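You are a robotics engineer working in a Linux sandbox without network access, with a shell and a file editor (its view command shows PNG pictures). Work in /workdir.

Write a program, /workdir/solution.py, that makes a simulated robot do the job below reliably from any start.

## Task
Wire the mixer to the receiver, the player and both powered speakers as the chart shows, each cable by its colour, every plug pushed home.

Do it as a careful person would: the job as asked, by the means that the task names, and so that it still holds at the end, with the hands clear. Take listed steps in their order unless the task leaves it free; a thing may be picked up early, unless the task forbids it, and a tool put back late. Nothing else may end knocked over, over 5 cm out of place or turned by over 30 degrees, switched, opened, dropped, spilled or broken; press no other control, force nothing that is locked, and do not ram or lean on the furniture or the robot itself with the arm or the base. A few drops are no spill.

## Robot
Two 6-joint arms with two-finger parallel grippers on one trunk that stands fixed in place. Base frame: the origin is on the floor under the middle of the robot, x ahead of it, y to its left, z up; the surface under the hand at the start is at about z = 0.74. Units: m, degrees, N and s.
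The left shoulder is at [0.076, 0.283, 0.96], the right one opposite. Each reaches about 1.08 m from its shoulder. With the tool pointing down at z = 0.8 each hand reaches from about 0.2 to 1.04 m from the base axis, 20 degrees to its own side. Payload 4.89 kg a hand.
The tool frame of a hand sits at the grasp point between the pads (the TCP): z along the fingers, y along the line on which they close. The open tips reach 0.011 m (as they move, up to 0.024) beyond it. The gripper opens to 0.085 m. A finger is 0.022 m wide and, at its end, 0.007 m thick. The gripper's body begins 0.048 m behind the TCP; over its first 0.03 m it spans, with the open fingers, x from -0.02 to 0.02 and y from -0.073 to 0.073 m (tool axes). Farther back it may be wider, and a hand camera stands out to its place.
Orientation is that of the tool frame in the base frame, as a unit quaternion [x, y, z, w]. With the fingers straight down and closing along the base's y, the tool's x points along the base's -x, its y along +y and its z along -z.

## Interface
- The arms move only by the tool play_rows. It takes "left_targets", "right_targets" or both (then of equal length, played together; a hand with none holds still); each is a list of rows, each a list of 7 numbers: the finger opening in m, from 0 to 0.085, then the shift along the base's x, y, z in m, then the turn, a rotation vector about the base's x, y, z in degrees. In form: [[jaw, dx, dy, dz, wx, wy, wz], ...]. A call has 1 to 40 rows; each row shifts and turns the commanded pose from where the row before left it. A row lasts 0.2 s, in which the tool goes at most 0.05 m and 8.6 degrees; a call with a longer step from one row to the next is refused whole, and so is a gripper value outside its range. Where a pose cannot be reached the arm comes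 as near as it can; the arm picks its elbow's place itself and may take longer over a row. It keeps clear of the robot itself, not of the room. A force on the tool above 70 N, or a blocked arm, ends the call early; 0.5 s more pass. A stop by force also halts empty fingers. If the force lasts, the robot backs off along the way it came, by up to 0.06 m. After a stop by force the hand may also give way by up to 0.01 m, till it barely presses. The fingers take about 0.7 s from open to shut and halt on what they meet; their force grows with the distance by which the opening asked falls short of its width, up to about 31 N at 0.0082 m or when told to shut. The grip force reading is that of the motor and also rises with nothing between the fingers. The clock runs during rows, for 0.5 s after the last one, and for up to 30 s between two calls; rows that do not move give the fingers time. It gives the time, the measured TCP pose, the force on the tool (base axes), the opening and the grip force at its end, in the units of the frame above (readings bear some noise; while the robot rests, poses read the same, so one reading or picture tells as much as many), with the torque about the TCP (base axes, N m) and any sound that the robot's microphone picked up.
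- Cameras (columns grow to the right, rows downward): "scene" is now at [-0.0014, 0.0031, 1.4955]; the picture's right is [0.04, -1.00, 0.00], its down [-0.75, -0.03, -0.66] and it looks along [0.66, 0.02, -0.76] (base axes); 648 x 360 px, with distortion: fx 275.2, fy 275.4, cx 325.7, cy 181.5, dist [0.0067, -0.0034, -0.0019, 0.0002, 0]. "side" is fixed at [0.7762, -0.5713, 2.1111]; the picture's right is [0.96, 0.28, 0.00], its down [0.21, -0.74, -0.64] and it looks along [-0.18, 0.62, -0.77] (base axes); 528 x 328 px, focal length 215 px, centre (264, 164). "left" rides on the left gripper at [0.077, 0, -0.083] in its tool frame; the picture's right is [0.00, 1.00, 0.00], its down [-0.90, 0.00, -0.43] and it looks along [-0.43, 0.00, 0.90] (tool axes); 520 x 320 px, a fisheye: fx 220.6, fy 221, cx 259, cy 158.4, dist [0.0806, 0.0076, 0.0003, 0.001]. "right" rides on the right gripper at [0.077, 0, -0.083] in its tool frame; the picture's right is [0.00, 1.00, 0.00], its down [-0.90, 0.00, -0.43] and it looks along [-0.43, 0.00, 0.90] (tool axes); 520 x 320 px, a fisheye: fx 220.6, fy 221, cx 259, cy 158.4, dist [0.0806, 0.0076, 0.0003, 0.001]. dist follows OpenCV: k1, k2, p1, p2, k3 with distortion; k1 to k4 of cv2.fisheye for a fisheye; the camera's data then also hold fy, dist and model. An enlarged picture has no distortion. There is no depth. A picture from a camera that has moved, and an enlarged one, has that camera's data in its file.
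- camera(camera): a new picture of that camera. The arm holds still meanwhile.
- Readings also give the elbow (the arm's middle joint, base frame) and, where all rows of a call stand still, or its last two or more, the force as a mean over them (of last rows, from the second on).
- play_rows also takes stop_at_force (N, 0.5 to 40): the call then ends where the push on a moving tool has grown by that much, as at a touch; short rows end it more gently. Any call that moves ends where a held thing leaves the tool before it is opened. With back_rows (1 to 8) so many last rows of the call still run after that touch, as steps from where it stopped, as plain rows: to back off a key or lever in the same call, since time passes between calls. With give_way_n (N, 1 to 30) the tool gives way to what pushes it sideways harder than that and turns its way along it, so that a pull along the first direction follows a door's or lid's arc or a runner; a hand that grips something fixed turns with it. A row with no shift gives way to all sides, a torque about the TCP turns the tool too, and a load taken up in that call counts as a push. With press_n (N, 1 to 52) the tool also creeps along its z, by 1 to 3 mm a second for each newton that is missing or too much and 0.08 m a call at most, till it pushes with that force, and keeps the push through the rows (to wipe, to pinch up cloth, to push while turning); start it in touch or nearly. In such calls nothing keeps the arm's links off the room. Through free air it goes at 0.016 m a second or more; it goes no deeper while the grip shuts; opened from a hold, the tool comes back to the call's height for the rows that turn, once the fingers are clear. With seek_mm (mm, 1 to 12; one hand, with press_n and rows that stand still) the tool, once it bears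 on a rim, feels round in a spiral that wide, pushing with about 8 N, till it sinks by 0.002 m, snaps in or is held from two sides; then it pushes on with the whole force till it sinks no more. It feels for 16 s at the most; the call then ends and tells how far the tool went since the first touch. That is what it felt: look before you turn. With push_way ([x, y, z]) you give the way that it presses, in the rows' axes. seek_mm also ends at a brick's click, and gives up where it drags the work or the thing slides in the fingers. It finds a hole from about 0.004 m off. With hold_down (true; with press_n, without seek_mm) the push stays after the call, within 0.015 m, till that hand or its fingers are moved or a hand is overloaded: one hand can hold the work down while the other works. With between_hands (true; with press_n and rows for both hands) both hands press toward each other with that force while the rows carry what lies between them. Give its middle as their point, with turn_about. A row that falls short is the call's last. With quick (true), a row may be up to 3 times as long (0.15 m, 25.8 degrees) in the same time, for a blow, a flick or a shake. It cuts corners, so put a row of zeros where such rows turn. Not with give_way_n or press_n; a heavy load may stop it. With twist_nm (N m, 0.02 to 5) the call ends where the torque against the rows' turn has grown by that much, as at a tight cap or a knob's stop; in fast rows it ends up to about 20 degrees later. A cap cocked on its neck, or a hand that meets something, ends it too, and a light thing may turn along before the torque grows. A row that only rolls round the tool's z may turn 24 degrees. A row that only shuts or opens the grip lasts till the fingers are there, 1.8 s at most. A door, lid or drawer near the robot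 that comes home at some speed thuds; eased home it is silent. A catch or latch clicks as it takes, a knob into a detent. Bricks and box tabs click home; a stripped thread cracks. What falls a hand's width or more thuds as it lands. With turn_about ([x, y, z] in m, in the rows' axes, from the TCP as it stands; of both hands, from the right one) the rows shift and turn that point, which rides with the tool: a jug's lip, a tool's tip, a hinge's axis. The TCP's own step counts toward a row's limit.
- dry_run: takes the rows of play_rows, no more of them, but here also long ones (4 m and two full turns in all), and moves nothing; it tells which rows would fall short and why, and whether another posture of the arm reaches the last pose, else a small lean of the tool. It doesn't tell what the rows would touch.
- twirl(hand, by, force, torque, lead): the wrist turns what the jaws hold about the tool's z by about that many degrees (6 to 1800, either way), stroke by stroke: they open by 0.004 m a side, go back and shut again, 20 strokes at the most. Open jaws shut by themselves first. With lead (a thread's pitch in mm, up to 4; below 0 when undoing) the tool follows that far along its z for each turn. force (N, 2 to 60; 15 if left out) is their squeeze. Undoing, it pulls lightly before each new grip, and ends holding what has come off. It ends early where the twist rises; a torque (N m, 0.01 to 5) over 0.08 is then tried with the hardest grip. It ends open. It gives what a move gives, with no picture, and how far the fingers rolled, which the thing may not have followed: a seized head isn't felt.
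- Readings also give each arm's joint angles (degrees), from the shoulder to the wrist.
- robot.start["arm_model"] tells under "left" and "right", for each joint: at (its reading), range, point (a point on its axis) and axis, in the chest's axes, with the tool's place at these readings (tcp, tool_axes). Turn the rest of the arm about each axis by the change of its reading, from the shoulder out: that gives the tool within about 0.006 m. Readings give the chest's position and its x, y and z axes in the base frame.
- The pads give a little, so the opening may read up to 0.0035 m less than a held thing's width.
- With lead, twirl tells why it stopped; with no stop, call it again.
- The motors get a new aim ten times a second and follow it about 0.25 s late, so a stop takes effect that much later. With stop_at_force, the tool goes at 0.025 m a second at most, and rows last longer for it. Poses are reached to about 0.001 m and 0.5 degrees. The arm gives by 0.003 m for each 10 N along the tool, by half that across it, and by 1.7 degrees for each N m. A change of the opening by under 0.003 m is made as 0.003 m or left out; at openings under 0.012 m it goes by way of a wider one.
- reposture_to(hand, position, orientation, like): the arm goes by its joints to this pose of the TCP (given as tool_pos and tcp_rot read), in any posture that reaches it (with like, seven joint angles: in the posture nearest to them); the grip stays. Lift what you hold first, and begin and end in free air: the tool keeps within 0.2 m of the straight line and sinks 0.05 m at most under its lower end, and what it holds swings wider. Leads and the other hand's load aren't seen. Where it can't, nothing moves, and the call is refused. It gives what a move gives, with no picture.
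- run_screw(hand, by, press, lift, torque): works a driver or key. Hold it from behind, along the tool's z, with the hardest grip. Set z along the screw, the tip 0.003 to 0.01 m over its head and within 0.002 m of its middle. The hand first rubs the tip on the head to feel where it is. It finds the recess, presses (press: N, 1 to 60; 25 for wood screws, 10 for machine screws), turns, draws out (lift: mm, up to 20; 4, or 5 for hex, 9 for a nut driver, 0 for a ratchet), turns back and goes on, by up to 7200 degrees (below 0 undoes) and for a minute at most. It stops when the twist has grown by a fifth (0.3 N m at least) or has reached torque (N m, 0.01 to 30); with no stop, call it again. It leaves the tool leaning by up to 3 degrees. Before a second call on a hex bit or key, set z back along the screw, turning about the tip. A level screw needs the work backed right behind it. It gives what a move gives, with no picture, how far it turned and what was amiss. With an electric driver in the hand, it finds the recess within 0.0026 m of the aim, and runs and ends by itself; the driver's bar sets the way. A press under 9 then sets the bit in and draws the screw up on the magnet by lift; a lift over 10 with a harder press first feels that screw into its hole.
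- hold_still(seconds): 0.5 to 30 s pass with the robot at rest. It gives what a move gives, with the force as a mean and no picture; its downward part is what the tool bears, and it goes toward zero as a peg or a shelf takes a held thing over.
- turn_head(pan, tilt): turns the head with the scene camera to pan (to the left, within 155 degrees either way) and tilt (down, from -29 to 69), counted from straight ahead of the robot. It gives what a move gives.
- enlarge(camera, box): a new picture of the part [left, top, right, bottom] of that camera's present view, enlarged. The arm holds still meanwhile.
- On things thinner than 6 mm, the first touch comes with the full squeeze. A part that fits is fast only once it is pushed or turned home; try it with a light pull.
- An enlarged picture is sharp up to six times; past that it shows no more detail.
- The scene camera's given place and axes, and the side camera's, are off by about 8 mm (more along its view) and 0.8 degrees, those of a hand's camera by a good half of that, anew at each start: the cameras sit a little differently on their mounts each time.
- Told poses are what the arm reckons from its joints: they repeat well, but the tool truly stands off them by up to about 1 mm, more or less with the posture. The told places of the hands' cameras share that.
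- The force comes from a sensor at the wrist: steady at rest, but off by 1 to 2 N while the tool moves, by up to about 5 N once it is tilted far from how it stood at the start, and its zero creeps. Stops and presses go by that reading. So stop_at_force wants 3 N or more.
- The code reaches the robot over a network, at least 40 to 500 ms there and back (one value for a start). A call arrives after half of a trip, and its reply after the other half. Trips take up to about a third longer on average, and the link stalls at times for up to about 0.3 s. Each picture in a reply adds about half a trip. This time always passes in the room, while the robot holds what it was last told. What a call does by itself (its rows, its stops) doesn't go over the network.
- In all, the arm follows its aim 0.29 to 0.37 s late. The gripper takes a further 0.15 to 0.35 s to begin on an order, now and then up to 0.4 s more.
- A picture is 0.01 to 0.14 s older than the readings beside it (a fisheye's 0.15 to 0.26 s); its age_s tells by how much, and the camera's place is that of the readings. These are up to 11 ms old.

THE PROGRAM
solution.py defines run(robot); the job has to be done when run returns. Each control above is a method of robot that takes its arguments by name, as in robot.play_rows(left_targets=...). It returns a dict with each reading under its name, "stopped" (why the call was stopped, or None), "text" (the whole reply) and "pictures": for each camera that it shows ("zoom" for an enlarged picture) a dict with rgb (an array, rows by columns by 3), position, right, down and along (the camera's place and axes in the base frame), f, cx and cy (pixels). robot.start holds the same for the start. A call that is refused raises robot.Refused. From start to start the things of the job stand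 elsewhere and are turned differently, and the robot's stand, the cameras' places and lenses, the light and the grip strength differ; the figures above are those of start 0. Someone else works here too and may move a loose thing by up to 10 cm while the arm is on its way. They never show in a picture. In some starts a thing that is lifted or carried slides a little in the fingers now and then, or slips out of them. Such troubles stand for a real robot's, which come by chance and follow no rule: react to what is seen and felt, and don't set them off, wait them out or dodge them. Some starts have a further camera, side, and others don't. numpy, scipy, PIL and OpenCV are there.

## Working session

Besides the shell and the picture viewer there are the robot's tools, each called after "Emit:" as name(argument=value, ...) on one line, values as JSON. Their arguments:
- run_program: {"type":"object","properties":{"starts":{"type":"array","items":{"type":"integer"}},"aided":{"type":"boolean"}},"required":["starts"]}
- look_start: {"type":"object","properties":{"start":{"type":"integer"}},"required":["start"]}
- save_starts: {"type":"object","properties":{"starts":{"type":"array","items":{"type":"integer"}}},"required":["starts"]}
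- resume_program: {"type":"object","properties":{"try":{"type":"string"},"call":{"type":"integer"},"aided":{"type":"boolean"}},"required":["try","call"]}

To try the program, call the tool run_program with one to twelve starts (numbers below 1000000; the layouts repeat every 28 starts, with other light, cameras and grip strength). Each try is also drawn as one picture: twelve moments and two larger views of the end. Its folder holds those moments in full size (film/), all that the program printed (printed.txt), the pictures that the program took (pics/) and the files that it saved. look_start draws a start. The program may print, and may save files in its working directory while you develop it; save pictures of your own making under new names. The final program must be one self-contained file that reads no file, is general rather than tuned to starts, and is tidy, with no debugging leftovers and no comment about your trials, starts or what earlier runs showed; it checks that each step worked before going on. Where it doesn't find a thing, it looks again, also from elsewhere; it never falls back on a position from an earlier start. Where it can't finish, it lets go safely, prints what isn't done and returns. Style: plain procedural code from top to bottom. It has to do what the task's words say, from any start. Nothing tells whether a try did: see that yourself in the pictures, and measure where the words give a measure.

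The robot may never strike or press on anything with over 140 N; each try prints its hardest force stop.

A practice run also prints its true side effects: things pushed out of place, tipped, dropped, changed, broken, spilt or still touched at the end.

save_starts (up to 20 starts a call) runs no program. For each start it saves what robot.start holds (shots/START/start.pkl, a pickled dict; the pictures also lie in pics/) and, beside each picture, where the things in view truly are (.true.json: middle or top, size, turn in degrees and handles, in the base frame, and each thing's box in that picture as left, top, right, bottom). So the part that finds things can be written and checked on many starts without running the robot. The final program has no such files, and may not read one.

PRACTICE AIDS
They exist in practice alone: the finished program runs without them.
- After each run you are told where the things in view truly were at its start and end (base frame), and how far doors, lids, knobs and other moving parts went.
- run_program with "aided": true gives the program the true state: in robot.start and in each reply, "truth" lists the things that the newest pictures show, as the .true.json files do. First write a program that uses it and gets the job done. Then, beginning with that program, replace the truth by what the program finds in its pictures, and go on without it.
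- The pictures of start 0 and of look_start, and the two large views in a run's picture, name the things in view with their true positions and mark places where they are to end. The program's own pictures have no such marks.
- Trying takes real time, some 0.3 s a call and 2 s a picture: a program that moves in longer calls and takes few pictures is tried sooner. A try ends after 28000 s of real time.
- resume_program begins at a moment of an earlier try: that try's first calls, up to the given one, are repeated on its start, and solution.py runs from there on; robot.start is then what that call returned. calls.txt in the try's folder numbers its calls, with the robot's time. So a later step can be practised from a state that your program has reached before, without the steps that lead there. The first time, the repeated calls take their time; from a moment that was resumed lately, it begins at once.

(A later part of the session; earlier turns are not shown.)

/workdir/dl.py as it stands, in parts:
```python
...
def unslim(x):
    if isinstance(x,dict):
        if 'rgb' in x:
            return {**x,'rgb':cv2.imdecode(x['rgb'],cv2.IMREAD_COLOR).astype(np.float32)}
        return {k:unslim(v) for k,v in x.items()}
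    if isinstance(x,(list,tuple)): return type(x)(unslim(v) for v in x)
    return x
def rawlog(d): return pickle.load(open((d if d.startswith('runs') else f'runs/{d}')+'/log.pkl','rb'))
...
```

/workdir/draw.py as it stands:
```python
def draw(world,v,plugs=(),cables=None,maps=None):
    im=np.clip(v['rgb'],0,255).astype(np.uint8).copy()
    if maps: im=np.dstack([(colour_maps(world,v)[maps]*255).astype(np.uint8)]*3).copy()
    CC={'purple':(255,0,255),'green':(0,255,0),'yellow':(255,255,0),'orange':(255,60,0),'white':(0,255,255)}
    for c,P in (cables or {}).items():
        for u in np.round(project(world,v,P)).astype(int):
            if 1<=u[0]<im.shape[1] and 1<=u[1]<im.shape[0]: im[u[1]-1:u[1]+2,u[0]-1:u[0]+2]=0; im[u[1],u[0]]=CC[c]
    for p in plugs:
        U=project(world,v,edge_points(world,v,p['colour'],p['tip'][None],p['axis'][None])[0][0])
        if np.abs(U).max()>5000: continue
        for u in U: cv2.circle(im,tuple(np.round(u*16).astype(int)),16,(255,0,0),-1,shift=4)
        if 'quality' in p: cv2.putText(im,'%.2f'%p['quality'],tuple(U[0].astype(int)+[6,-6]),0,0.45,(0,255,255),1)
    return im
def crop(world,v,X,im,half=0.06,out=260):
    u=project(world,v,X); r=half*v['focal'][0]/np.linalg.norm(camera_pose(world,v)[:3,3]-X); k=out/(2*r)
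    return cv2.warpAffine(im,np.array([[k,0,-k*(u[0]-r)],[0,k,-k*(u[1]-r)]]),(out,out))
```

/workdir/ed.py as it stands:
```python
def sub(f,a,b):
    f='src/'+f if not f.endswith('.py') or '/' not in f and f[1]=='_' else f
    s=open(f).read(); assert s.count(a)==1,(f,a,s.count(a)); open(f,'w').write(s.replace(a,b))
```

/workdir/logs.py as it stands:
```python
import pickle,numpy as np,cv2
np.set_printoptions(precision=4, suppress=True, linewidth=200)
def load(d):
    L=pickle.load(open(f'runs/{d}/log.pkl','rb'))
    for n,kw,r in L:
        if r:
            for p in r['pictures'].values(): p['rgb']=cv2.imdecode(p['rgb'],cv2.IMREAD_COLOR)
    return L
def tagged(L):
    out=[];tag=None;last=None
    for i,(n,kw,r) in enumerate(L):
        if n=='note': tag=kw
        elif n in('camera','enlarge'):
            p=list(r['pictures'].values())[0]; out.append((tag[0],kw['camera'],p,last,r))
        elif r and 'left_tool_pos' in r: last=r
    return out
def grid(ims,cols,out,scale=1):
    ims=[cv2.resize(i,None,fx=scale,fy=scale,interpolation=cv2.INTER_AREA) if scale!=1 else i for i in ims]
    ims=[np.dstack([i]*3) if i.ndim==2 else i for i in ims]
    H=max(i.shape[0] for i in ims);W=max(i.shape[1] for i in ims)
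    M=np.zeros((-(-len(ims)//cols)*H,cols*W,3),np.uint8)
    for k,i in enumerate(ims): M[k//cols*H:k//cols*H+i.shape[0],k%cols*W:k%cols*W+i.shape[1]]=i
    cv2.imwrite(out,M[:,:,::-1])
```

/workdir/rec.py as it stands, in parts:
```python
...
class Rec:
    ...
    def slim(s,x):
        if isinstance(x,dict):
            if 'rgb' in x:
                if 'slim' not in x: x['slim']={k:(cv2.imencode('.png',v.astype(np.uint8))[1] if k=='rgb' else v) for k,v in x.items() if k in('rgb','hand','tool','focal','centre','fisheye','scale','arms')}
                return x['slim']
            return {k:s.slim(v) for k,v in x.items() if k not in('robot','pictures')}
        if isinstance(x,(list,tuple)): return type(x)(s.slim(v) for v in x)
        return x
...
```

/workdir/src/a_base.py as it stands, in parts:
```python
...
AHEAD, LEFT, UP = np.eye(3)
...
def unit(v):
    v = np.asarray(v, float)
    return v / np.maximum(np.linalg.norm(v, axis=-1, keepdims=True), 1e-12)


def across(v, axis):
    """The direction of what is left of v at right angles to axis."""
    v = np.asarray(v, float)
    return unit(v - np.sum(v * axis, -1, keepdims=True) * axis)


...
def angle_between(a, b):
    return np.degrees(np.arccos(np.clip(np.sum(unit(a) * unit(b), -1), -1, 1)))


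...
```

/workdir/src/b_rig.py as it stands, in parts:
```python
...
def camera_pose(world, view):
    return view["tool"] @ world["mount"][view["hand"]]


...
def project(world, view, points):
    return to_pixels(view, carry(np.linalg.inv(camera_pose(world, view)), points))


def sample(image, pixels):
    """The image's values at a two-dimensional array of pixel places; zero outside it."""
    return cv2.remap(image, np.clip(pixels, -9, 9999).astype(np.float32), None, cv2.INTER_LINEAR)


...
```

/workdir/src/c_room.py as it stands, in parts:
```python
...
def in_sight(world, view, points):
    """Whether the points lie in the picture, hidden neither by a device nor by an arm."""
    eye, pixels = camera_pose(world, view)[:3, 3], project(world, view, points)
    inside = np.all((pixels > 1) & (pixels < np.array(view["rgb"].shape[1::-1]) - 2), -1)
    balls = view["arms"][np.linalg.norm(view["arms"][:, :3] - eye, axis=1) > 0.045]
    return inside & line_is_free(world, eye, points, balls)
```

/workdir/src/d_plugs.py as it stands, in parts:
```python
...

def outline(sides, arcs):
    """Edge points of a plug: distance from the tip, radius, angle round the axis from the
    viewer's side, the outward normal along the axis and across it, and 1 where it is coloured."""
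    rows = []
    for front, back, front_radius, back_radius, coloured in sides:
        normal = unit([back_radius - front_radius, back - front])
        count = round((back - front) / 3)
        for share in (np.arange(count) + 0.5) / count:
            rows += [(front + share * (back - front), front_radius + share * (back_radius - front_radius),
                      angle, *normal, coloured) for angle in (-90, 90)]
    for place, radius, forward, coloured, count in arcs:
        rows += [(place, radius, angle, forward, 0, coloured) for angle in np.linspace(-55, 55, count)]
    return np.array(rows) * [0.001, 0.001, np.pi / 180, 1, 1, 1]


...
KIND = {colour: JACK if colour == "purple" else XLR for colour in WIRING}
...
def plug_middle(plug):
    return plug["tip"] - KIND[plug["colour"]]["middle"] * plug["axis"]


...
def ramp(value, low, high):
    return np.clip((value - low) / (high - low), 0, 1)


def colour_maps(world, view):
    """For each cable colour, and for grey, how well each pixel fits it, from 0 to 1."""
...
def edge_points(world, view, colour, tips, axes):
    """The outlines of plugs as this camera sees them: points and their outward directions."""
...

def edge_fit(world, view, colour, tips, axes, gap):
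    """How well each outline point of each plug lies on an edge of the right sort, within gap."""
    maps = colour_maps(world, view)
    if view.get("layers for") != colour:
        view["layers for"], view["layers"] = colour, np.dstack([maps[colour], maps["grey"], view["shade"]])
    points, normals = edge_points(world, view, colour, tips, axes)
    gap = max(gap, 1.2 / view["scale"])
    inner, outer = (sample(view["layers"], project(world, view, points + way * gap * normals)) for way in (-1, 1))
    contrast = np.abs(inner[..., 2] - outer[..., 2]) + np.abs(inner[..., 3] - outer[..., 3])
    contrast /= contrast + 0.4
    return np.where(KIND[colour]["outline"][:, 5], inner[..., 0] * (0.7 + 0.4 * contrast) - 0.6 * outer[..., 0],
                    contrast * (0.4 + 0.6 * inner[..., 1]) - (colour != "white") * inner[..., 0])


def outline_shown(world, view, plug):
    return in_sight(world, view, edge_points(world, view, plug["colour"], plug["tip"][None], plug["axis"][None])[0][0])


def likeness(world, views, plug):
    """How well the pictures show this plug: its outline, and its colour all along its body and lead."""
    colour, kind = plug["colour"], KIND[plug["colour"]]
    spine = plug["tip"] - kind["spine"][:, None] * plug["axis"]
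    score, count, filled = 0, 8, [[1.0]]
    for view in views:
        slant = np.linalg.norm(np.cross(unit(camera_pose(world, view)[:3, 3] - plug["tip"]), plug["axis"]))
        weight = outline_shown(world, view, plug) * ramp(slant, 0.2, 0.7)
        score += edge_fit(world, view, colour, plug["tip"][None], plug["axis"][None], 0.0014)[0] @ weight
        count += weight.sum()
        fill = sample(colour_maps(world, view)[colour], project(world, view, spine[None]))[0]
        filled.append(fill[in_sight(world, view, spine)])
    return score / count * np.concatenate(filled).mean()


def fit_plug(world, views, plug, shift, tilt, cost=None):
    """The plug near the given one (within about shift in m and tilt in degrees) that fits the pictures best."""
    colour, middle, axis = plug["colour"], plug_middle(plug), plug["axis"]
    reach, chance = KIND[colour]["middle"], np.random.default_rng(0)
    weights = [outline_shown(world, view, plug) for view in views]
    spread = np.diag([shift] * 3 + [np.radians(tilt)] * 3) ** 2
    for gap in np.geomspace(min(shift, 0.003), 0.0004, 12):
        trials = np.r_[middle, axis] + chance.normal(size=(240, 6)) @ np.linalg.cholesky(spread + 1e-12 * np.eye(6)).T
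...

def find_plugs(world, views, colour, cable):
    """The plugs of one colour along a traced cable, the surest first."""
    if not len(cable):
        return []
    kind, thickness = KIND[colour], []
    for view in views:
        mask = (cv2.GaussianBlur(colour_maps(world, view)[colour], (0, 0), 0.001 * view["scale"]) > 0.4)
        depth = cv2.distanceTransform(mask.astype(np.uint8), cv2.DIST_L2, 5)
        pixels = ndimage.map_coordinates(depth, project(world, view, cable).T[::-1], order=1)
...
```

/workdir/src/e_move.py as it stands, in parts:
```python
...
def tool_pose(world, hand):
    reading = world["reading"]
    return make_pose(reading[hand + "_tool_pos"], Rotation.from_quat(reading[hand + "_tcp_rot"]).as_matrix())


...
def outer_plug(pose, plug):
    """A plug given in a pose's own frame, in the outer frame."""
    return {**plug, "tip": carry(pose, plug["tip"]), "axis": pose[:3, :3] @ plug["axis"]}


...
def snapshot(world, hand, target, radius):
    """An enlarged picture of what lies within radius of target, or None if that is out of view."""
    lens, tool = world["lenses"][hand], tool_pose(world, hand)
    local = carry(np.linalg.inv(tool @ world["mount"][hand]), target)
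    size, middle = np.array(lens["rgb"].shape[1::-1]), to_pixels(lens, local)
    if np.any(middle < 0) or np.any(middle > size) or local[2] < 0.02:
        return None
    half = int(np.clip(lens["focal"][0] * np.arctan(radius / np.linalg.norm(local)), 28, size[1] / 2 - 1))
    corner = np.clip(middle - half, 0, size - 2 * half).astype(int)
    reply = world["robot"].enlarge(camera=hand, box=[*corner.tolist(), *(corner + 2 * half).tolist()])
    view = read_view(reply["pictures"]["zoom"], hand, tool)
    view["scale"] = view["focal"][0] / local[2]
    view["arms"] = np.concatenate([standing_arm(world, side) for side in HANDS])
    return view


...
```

View /workdir/v/m1.png

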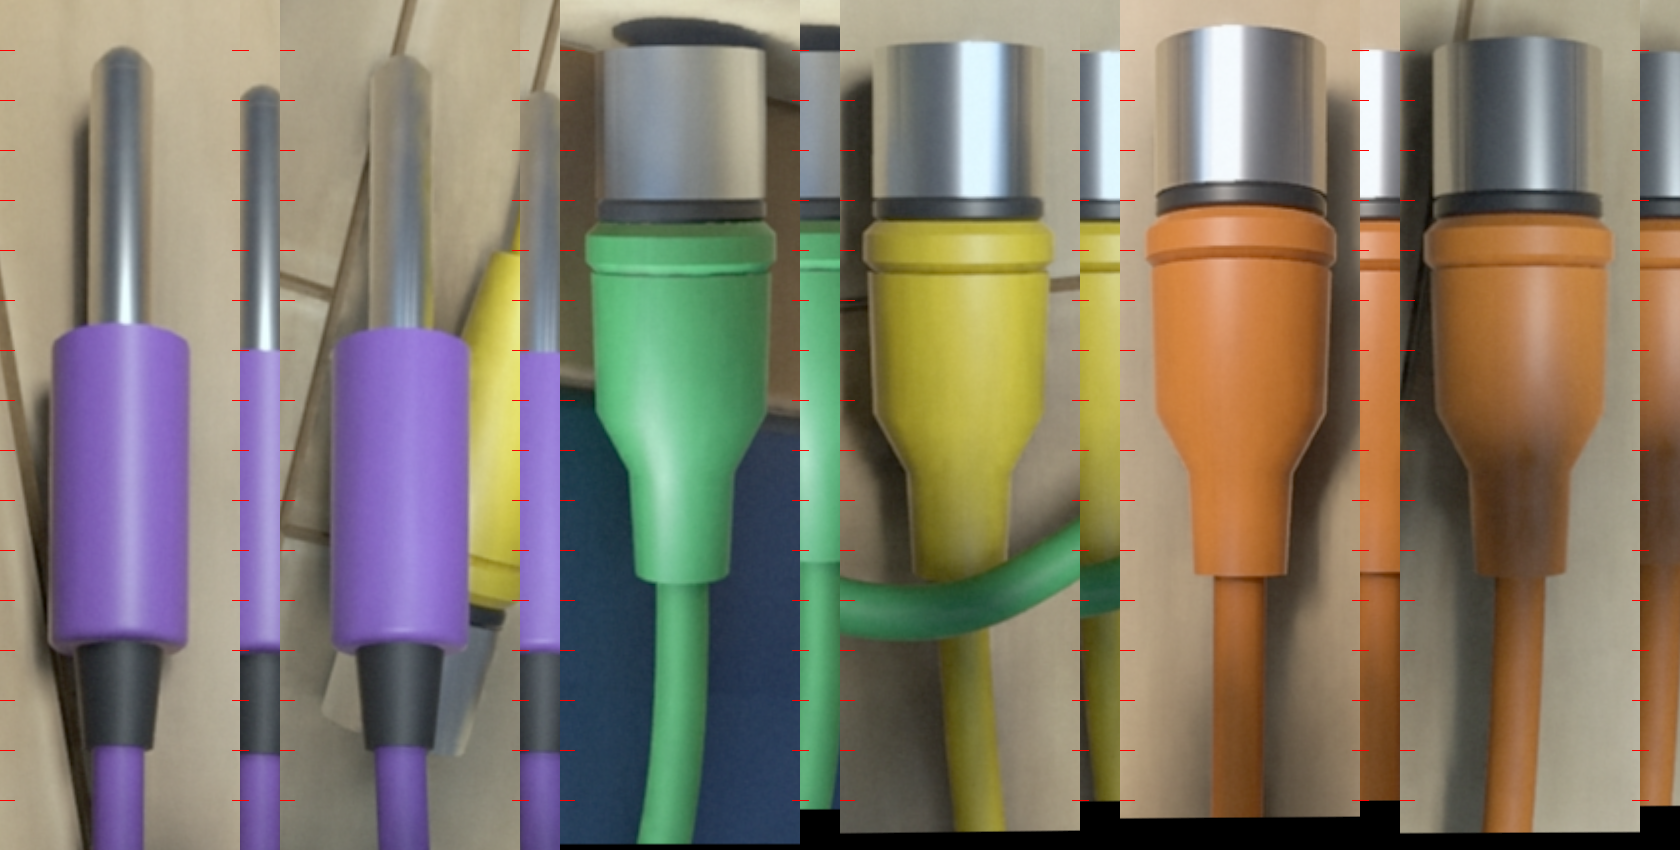

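```bash
cd /workdir && cat > t13.py <<'E'
exec(open('dl.py').read())
def helds(run_):
    L=rawlog(run_); out=[]
    for i,(n,kw,r) in enumerate(L):
        if n=='dump' and kw['tag']=='held':
            d=unslim(kw); w=d['world']; h=d['hand']; tool=tool_pose(w,h); d['prior']=outer_plug(tool,w['held'][h]); d['tool']=tool; c=d['prior']['colour']
            T=[x for j in range(i-1,i-4,-1) if L[j][0]=='enlarge' for x in (L[j][2].get('truth') or []) if c in x['name'] and 'plug' in x['name']]
            d['truth']=min(T,key=lambda x:np.linalg.norm(x['centre']-tool[:3,3])) if T else None
            P=[L[j] for j in range(i+1,min(i+5,len(L))) if L[j][0]=='play_rows' and 'press_n' in L[j][1]]
            d['out']='-' if not P else 'snap' if 'snap' in P[0][2]['text'] else 'FAIL'; d['run']=run_
            out.append(d)
    return out
def centre(p): return p['tip']-KIND[p['colour']]['length']/2*p['axis']
if __name__=='__main__':
  for s in (0,1,3,4,5,7):
    for d in helds(f'010_start{s}'):
        p=d['plugs'][0]
        if p['colour']=='white' or not d['truth']: continue
        F=np.stack([np.cross(d['tool'][:3,1],p['axis']),d['tool'][:3,1],p['axis']],1)
        t=np.array(d['truth']['centre']); hp=outer_plug(np.linalg.inv(d['tool']),p)
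        if d['out']!='snap' or s in(1,3): print(s,d['call'],p['colour'][0],d['out'],len(d['views']),'fit',((centre(p)-t)@F*1000).round(1),'prior',((centre(d['prior'])-t)@F*1000).round(1),'tilt',d['truth'].get('tilt'),angle_between(p['axis'],-UP).round(),angle_between(d['prior']['axis'],-UP).round(),'lean',angle_between(hp['axis'],UP).round(),'off',(np.cross(hp['tip']-[0,0,0.0238],hp['axis'])[1]*1000).round(1))
E
python3 t13.py
```

```text
0 182 g FAIL 2 fit [ 0.7 -0.3  0.2] prior [ 1.  -0.4  0.3] tilt 93 92.0 90.0 lean 58.0 off -2.9
0 259 y FAIL 2 fit [0.9 0.7 0.5] prior [0.  0.3 0.9] tilt 3 2.0 0.0 lean 68.0 off -8.9
0 266 y - 2 fit [0.7 1.1 0.9] prior [1.  1.2 1.6] tilt 5 3.0 5.0 lean 76.0 off -8.0
0 365 o FAIL 2 fit [-5.2  1.   0.6] prior [-0.1  0.4  1.3] tilt 89 97.0 90.0 lean 57.0 off 4.1
0 370 o FAIL 1 fit [-4.4  1.1  1.7] prior [-4.6  0.9  1.4] tilt 86 87.0 87.0 lean 58.0 off 4.0
0 375 o FAIL 1 fit [-3.5  0.9  0.6] prior [-4.1  1.   1.2] tilt 88 86.0 87.0 lean 57.0 off 3.4
1 46 p snap 2 fit [0.3 1.1 0.3] prior [-0.9  0.3  0.5] tilt 3 2.0 0.0 lean 48.0 off 0.0
1 114 g snap 2 fit [-4.1 -0.4  0.9] prior [-0.3 -0.2  1.4] tilt 91 93.0 90.0 lean 70.0 off 3.7
1 172 g snap 2 fit [ 0.8  0.7 -0.6] prior [ 1.6  0.5 -1.2] tilt 1 1.0 0.0 lean 36.0 off 1.0
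1 194 y FAIL 2 fit [ 0.8 -0.4  0.8] prior [ 0.9 -1.   1.4] tilt 90 89.0 90.0 lean 55.0 off -2.4
1 201 y snap 2 fit [ 1.3 -0.6  1.1] prior [ 0.7 -0.5  1. ] tilt 90 89.0 89.0 lean 55.0 off -2.8
1 250 o FAIL 2 fit [-2.5  0.2 -1.3] prior [ 0.9  0.2 -2.4] tilt 92 92.0 90.0 lean 48.0 off 1.7
1 255 o snap 1 fit [-2.7 -0.8 -1.1] prior [-3.1 -0.6 -0.6] tilt 91 90.0 87.0 lean 54.0 off 1.7
1 278 o snap 2 fit [-0.1 -0.2  0.8] prior [ 1.2 -0.1 -0.8] tilt 3 3.0 0.0 lean 49.0 off 3.0
3 46 p snap 2 fit [1.5 0.6 0.3] prior [0.4 0.3 0. ] tilt 90 90.0 90.0 lean 46.0 off -0.3
3 73 p snap 2 fit [0.1 0.4 0.1] prior [ 1.3 -0.2 -0.4] tilt 2 2.0 0.0 lean 54.0 off -0.4
3 100 g snap 2 fit [0.4 1.2 0.8] prior [0.7 0.7 0.3] tilt 89 88.0 90.0 lean 66.0 off -0.0
3 182 y snap 2 fit [ 0.1  0.9 -0.2] prior [ 0.6 -0.  -3.7] tilt 94 91.0 90.0 lean 67.0 off 0.5
3 204 y snap 2 fit [0.8 0.3 0.5] prior [ 0.5 -0.3  0.7] tilt 5 4.0 0.0 lean 70.0 off 2.1
3 236 o snap 2 fit [-0.1  0.4 -0.5] prior [-0.7  0.5 -0.1] tilt 1 1.0 0.0 lean 56.0 off -3.3
3 275 o FAIL 2 fit [-4.3 -0.3  0.8] prior [-0.5 -0.2  0. ] tilt 87 94.0 90.0 lean 52.0 off 2.4
3 280 o FAIL 1 fit [-12.8   0.2   1.4] prior [-3.7  0.   0.8] tilt 84 95.0 89.0 lean 61.0 off 12.0
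3 285 o FAIL 1 fit [-15.3  -0.2   1.9] prior [-13.7  -0.3   2.5] tilt 74 85.0 87.0 lean 59.0 off 13.6
3 313 o snap 2 fit [1.  0.5 1.2] prior [-0.4  0.6  1.1] tilt 87 87.0 90.0 lean 62.0 off -6.0
4 119 g FAIL 2 fit [-0.4 -0.   0.1] prior [-0.5 -0.  -0.1] tilt 1 0.0 0.0 lean 56.0 off -0.4
4 126 g FAIL 2 fit [ 1.  -1.  -0.2] prior [-0.3 -0.7  0.8] tilt 0 0.0 9.0 lean 65.0 off -1.3
5 92 p FAIL 2 fit [-0.9 -0.2 -0.1] prior [-1.2  0.2 -0.2] tilt 3 3.0 0.0 lean 44.0 off -7.2
5 200 y - 2 fit [-3.6 -0.7  6. ] prior [-0.8  0.2  1.2] tilt 90 114.0 90.0 lean 85.0 off 2.5
5 222 y FAIL 2 fit [2.1 1.1 1.4] prior [1.9 0.7 1. ] tilt 93 94.0 90.0 lean 62.0 off -4.3
7 131 g - 2 fit [1.2 0.9 0.3] prior [ 1.1  0.8 -1. ] tilt 95 96.0 90.0 lean 64.0 off -0.8
7 212 y FAIL 2 fit [ 0.1  0.2 -0.2] prior [ 0.  -0.2  0.7] tilt 5 5.0 0.0 lean 51.0 off -1.2
7 219 y FAIL 2 fit [-0.3 -0.7 -0.8] prior [ 0.1 -0.2 -0.7] tilt 5 5.0 4.0 lean 50.0 off -0.7
7 226 y - 2 fit [-0.1 -0.1 -0.5] prior [ 0.2 -0.2  1.2] tilt 3 2.0 6.0 lean 57.0 off -0.4
7 275 y FAIL 2 fit [ 0.7  0.5 -0.1] prior [ 1.2 -0.2 -2.2] tilt 89 89.0 90.0 lean 67.0 off -2.1
7 323 o FAIL 2 fit [-0.4 -1.  -0.5] prior [-0.1 -0.8  0.8] tilt 91 92.0 90.0 lean 38.0 off 0.9
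```

```bash
cd /workdir && python3 - <<'E'
from ed import sub
s=open('src/d_plugs.py').read()
a=s.index('def outline('); b=s.index('KIND = ')
s=s[:a]+'''PLAIN, COLOURED, BLACK = range(3)


def outline(sides, arcs):
    """Edge points of a plug: distance from the tip, radius, angle round the axis from the
    viewer's side, the outward normal along the axis and across it, and what lies inside the edge."""
    rows = []
    for front, back, front_radius, back_radius, sort in sides:
        normal = unit([back_radius - front_radius, back - front])
        count = round((back - front) / 3)
        for share in (np.arange(count) + 0.5) / count:
            rows += [(front + share * (back - front), front_radius + share * (back_radius - front_radius),
                      angle, *normal, sort) for angle in (-90, 90)]
    for place, radius, forward, sort, count in arcs:
        rows += [(place, radius, angle, forward, 0, sort) for angle in np.linspace(-55, 55, count)]
    return np.array(rows) * [0.001, 0.001, np.pi / 180, 1, 1, 1]


# Distances run from the tip: to the middle of the coloured body, and as far as the socket takes it.
XLR = {"length": 0.052, "middle": 0.028, "depth": 0.015, "radius": 0.0095,
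       "spine": np.arange(23, 66, 3) / 1000,
       "shape": np.array([(4, 8.5), (9, 8.5), (14, 9), (19, 9.5), (24, 9.5), (29, 9.5), (34, 9.5), (39, 8),
                          (44, 6), (49, 5.5)]) / 1000,
       "outline": outline([(0, 17, 8.5, 8.5, PLAIN), (18.5, 21.3, 9.5, 9.5, COLOURED), (22.3, 36, 8.9, 8.5, COLOURED),
                           (36, 42, 8.5, 5.3, COLOURED), (42, 52.5, 5.3, 4.6, COLOURED)],
                          [(0, 8.5, 1, PLAIN, 5), (14.9, 8.4, 1, BLACK, 5), (16.9, 8.4, -1, BLACK, 5),
                           (17, 8.5, 1, COLOURED, 5)])}
JACK = {"length": 0.07, "middle": 0.045, "depth": 0.029, "radius": 0.007,
        "spine": np.array([36, 39, 42, 45, 48, 51, 54, 76, 79]) / 1000,
        "shape": np.array([(3, 3.2), (9, 3.2), (15, 3.2), (21, 3.2), (27, 3.2), (34, 7), (39, 7), (45, 7), (51, 7),
                           (56, 7), (65, 4.5)]) / 1000,
        "outline": outline([(3, 27, 3.2, 3.2, PLAIN), (30, 59, 6.9, 6.8, COLOURED), (62, 70, 4.1, 3.3, BLACK)],
                           [(1, 2, 1, PLAIN, 2), (30, 6.9, 1, COLOURED, 6), (60, 6.3, -1, COLOURED, 6)])}
'''+s[b:]
a=s.index('def edge_fit('); b=s.index('def find_plugs(')
s=s[:a]+'''def edge_fit(world, view, colour, tips, axes, gap):
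    """How well each outline point of each plug lies on an edge of the right sort, within gap."""
    maps, sort = colour_maps(world, view), KIND[colour]["outline"][:, 5]
    if view.get("layers for") != colour:
        view["layers for"], view["layers"] = colour, np.dstack([maps[colour], maps["grey"], view["shade"]])
    points, normals = edge_points(world, view, colour, tips, axes)
    gap = max(gap, 1.2 / view["scale"])
    inner, outer = (sample(view["layers"], project(world, view, points + by * normals))
                    for by in (-np.where(sort == BLACK, min(gap, 0.001), gap)[:, None], gap))
    change = outer[..., 2:] - inner[..., 2:]
    size = np.abs(change).sum(-1)
    contrast = size / (size + 0.4)
    plain = contrast * (0.4 + 0.6 * inner[..., 1]) - (colour != "white") * inner[..., 0]
    coloured = inner[..., 0] * (0.7 + 0.4 * contrast) - 0.6 * outer[..., 0]
    if view["close"]:
        coloured = plain if colour == "white" else (coloured + contrast) / 2
    return np.choose(sort.astype(int), [plain, coloured, change.sum(-1) / (size + 0.4)])


def outline_shown(world, view, plug):
    return in_sight(world, view, edge_points(world, view, plug["colour"], plug["tip"][None], plug["axis"][None])[0][0])


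def likeness(world, views, plug):
    """How well the pictures show this plug: its outline, and its colour all along its body and lead."""
    colour, kind = plug["colour"], KIND[plug["colour"]]
    spine = plug["tip"] - kind["spine"][:, None] * plug["axis"]
    score, count, filled = 0, 8, [[1.0]]
    for view in views:
        slant = np.linalg.norm(np.cross(unit(camera_pose(world, view)[:3, 3] - plug["tip"]), plug["axis"]))
        weight, gap = outline_shown(world, view, plug) * ramp(slant, 0.2, 0.7), 0.0005 if view["close"] else 0.0014
        score += edge_fit(world, view, colour, plug["tip"][None], plug["axis"][None], gap)[0] @ weight
        count += weight.sum()
        if not view["close"]:
            fill = sample(colour_maps(world, view)[colour], project(world, view, spine[None]))[0]
            filled.append(fill[in_sight(world, view, spine)])
    return score / count * np.concatenate(filled).mean()


def fit_plug(world, views, plug, shift, tilt, cost=None):
    """The plug near the given one (within about shift in m and tilt in degrees) that fits the pictures best."""
    colour, middle, axis = plug["colour"], plug_middle(plug), plug["axis"]
    reach, chance = KIND[colour]["middle"], np.random.default_rng(0)
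    weights = [outline_shown(world, view, plug) for view in views]
    spread = np.diag([shift] * 3 + [np.radians(tilt)] * 3) ** 2
    for gap in np.geomspace(min(shift, 0.003), 0.0003, 12):
        trials = np.r_[middle, axis] + chance.normal(size=(240, 6)) @ np.linalg.cholesky(spread + 1e-12 * np.eye(6)).T
        trials[:, 3:] = unit(trials[:, 3:])
        tips = trials[:, :3] + reach * trials[:, 3:]
        score = sum(edge_fit(world, view, colour, tips, trials[:, 3:], gap) @ weight
                    for view, weight in zip(views, weights))
        if cost:
            score = score - cost(tips, trials[:, 3:])
        best = trials[np.argsort(score)[-24:]]
        spread = 0.25 * spread + 0.75 * np.cov(best.T)
        middle, axis = best[:, :3].mean(0), unit(best[:, 3:].mean(0))
    plug = {**plug, "tip": middle + reach * axis, "axis": axis}
    return {**plug, "quality": likeness(world, views, plug)}


def match_plug(world, view, plug, normal, shift, tilt):
    """Slides and turns a plug in the plane with this normal until it fits one close picture best."""
    colour, pivot = plug["colour"], KIND[plug["colour"]]["depth"] + 0.005
    along, chance = across(plug["axis"], normal), np.random.default_rng(0)
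    weight, span = outline_shown(world, view, plug), np.array([shift, shift, np.radians(tilt)])

    def place(moves):
        axes = Rotation.from_rotvec(moves[:, 2:] * normal).apply(plug["axis"])
        return plug["tip"] + pivot * (axes - plug["axis"]) + moves[:, :2] @ [along, np.cross(normal, along)], axes

    moves = chance.normal(size=(4000, 3)) * span
    for gap in (0.0011, 0.0007, 0.0005, 0.0004, 0.0003, 0.0002):
        score = edge_fit(world, view, colour, *place(moves), gap) @ weight - 0.4 * np.linalg.norm(moves / span, axis=1)
        best = moves[np.argsort(score)[-50:]]
        moves = np.repeat(best, 16, 0) + chance.normal(size=(800, 3)) * gap * [0.6, 0.6, 30]
    tips, axes = place(np.median(best, 0)[None])
    plug = {**plug, "tip": tips[0], "axis": axes[0]}
    return {**plug, "quality": likeness(world, [view], plug)}


'''+s[b:]
open('src/d_plugs.py','w').write(s)
sub('e_move.py','''    view["scale"] = view["focal"][0] / local[2]
''','''    view["scale"], view["close"] = view["focal"][0] / local[2], radius < 0.07
''')
sub('rec.py',"'scale','arms'","'scale','arms','close'")
sub('dl.py',"return {**x,'rgb':","return {'close':x.get('scale',0)>2700,**x,'rgb':")
E
cat > t14.py <<'E'
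__name__='x'; exec(open('t13.py').read()); ims=[]; rows=[]
for s in (0,1,3,4,5,7):
    for d in helds(f'010_start{s}'):
        w=d['world']; p=d['prior']; y=d['tool'][:3,1]; t=time.time()
        v=d['views'][0]; a=match_plug(w,v,p,np.cross(y,p['axis']),0.002,2)
        F=np.stack([np.cross(y,p['axis']),y,p['axis']],1); T=np.array(d['truth']['centre']) if d['truth'] else np.nan
        o=f"{s}:{d['call']} {p['colour'][0]} own {a['quality']:.2f} {((a['tip']-p['tip'])@F*1000).round(1)[1:]} {angle_between(a['axis'],p['axis']):.1f}"
        if a['quality']<0.35: ims.append(crop(w,v,plug_middle(p),draw(w,v,[a]),0.04,300))
        if len(d['views'])>1:
            v=d['views'][1]; b=match_plug(w,v,a,y,0.002,6)
            o+=f" side {b['quality']:.2f} {((centre(b)-centre(a))@F*1000).round(1)[::2]} err {((centre(b)-T)@F*1000).round(1)} tilt {d['truth'].get('tilt')} {angle_between(b['axis'],-UP):.0f} view {angle_between(camera_pose(w,v)[:3,3]-p['tip'],y):.0f} sc {v['scale']:.0f}"
            rows.append([a['quality'],b['quality'],*((centre(b)-T)@F*1000),*((centre(a)-T)@F*1000),(d['truth'].get('tilt') or 0)-angle_between(b['axis'],-UP)])
            bad=b['quality']<0.35 or np.abs(rows[-1][2:5]).max()>1.7 or abs(rows[-1][-1])>2
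            if bad: ims.append(crop(w,v,plug_middle(p),draw(w,v,[b]),0.04,300))
            if bad or a['quality']<0.35: print(o)
rows=np.array(rows); print(len(rows),np.percentile(rows,[5,50,95],axis=0).round(2),time.time()-t)
grid(ims,6,'v/m1.png')
E
sed -i 's/,16,(255,0,0),-1,shift=4)/,32 if v["close"] else 16,(255,0,0),-1,shift=4)/' draw.py; python3 t14.py
```

```text
0:189 g own 0.36 [-0.2 -0. ] 0.8 side 0.29 [-1.4 -1.1] err [ 0.3 -0.2  0.4] tilt 84 84 view 32 sc 5177
0:365 o own 0.46 [ 0.4 -0.3] 0.5 side 0.35 [-4.4 -0.7] err [-4.3  1.1  0.3] tilt 89 91 view 107 sc 4315
0:455 w own 0.51 [1.1 0.3] 0.6 side 0.25 [ 3.1 -0.7] err [ 3.2  0.9 -1. ] tilt 3 7 view 7 sc 5158
0:477 w own 0.45 [ 0.4 -0.1] 0.3 side 0.25 [-0.  -0.1] err [0.5 0.6 0.7] tilt 0 1 view 8 sc 5144
1:114 g own 0.30 [ 0.  -0.3] 0.6 side 0.25 [-0.9 -1.7] err [-1.2  0.  -0.6] tilt 91 93 view 61 sc 4366
1:250 o own 0.44 [-0.1  0.3] 0.5 side 0.45 [2.5 2.7] err [3.3 0.3 0.5] tilt 92 93 view 93 sc 5277
1:330 w own 0.42 [0.9 0.3] 0.6 side 0.42 [ 2.6 -2.3] err [ 1.9  0.7 -1.4] tilt 93 93 view 61 sc 5142
3:182 y own 0.45 [1.4 3.7] 1.2 side 0.28 [-0.2 -0.5] err [ 0.4  0.8 -0.5] tilt 94 92 view 29 sc 5244
3:275 o own 0.44 [0.3 0.1] 0.2 side 0.40 [-2.5 -0.7] err [-3.   0.1 -0.5] tilt 87 88 view 93 sc 4426
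4:191 g own 0.33 [-1.2 -1.1] 2.1 side 0.37 [ 0.9 -0. ] err [ 0.3 -0.   0.6] tilt 89 89 view 12 sc 5209
4:216 y own 0.43 [-0.2 -0.3] 0.5 side 0.29 [-1.7 -0.5] err [-1.6  0.4  0.3] tilt 90 87 view 16 sc 5215
5:124 g own 0.40 [-0.7 -0.2] 2.1 side 0.35 [ 0.2 -0.1] err [1.2 1.3 0.6] tilt 89 89 view 16 sc 5253
5:200 y own 0.50 [-0.5  0.4] 1.2 side 0.27 [ 0.9 -0.9] err [1.  0.2 0.8] tilt 90 90 view 16 sc 5257
5:222 y own 0.34 [ 0.2 -0.2] 1.0 side 0.25 [-0.2 -0.9] err [ 1.8  1.4 -0.2] tilt 93 89 view 35 sc 5136
5:229 y own 0.35 [0.3 0.1] 0.1 side 0.26 [-0.5 -1.3] err [ 1.6  0.4 -0.5] tilt 86 83 view 35 sc 5127
5:285 o own 0.58 [ 0.5 -0.2] 0.4 side 0.51 [-1.1 -2.1] err [ 0.1  1.  -2.4] tilt 1 1 view 39 sc 5243
7:131 g own 0.37 [-0.7 -0.3] 2.3 side 0.29 [0.2 1.7] err [1.2 1.1 0.3] tilt 95 95 view 60 sc 5213
7:160 g own 0.36 [0.3 0.8] 1.6 side 0.35 [ 1.3 -1. ] err [ 1.  -0.8  0.1] tilt 86 85 view 141 sc 5153
7:212 y own 0.34 [ 1.6 -0.3] 1.4 side 0.53 [ 0.5 -0.1] err [0.6 0.9 0.3] tilt 5 7 view 140 sc 5166
7:219 y own 0.35 [0.7 0.4] 1.1 side 0.48 [ 0.1 -0.1] err [ 0.2 -0.  -0.4] tilt 5 4 view 139 sc 5156
7:252 y own 0.51 [ 0.1 -0.2] 0.4 side 0.29 [-1.1 -0.5] err [ 0.6  0.2 -0. ] tilt 2 3 view 162 sc 5160
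7:275 y own 0.33 [-0.5  1.5] 2.1 side 0.39 [-0.5  0.7] err [ 0.6  0.3 -0. ] tilt 89 88 view 11 sc 5203
7:425 w own 0.47 [ 1.5 -0.6] 0.5 side 0.48 [ 2.6 -0.3] err [ 2.8  1.4 -0.9] tilt 92 92 view 60 sc 5229
75 [[ 0.34  0.26 -1.17 -0.86 -1.25 -0.69 -0.86 -1.31 -1.56]
 [ 0.45  0.42  0.51  0.23  0.14  0.28  0.23  0.28  0.35]
 [ 0.55  0.52  1.86  1.26  0.9   1.75  1.26  1.23  1.76]] 0.28533053398132324
```

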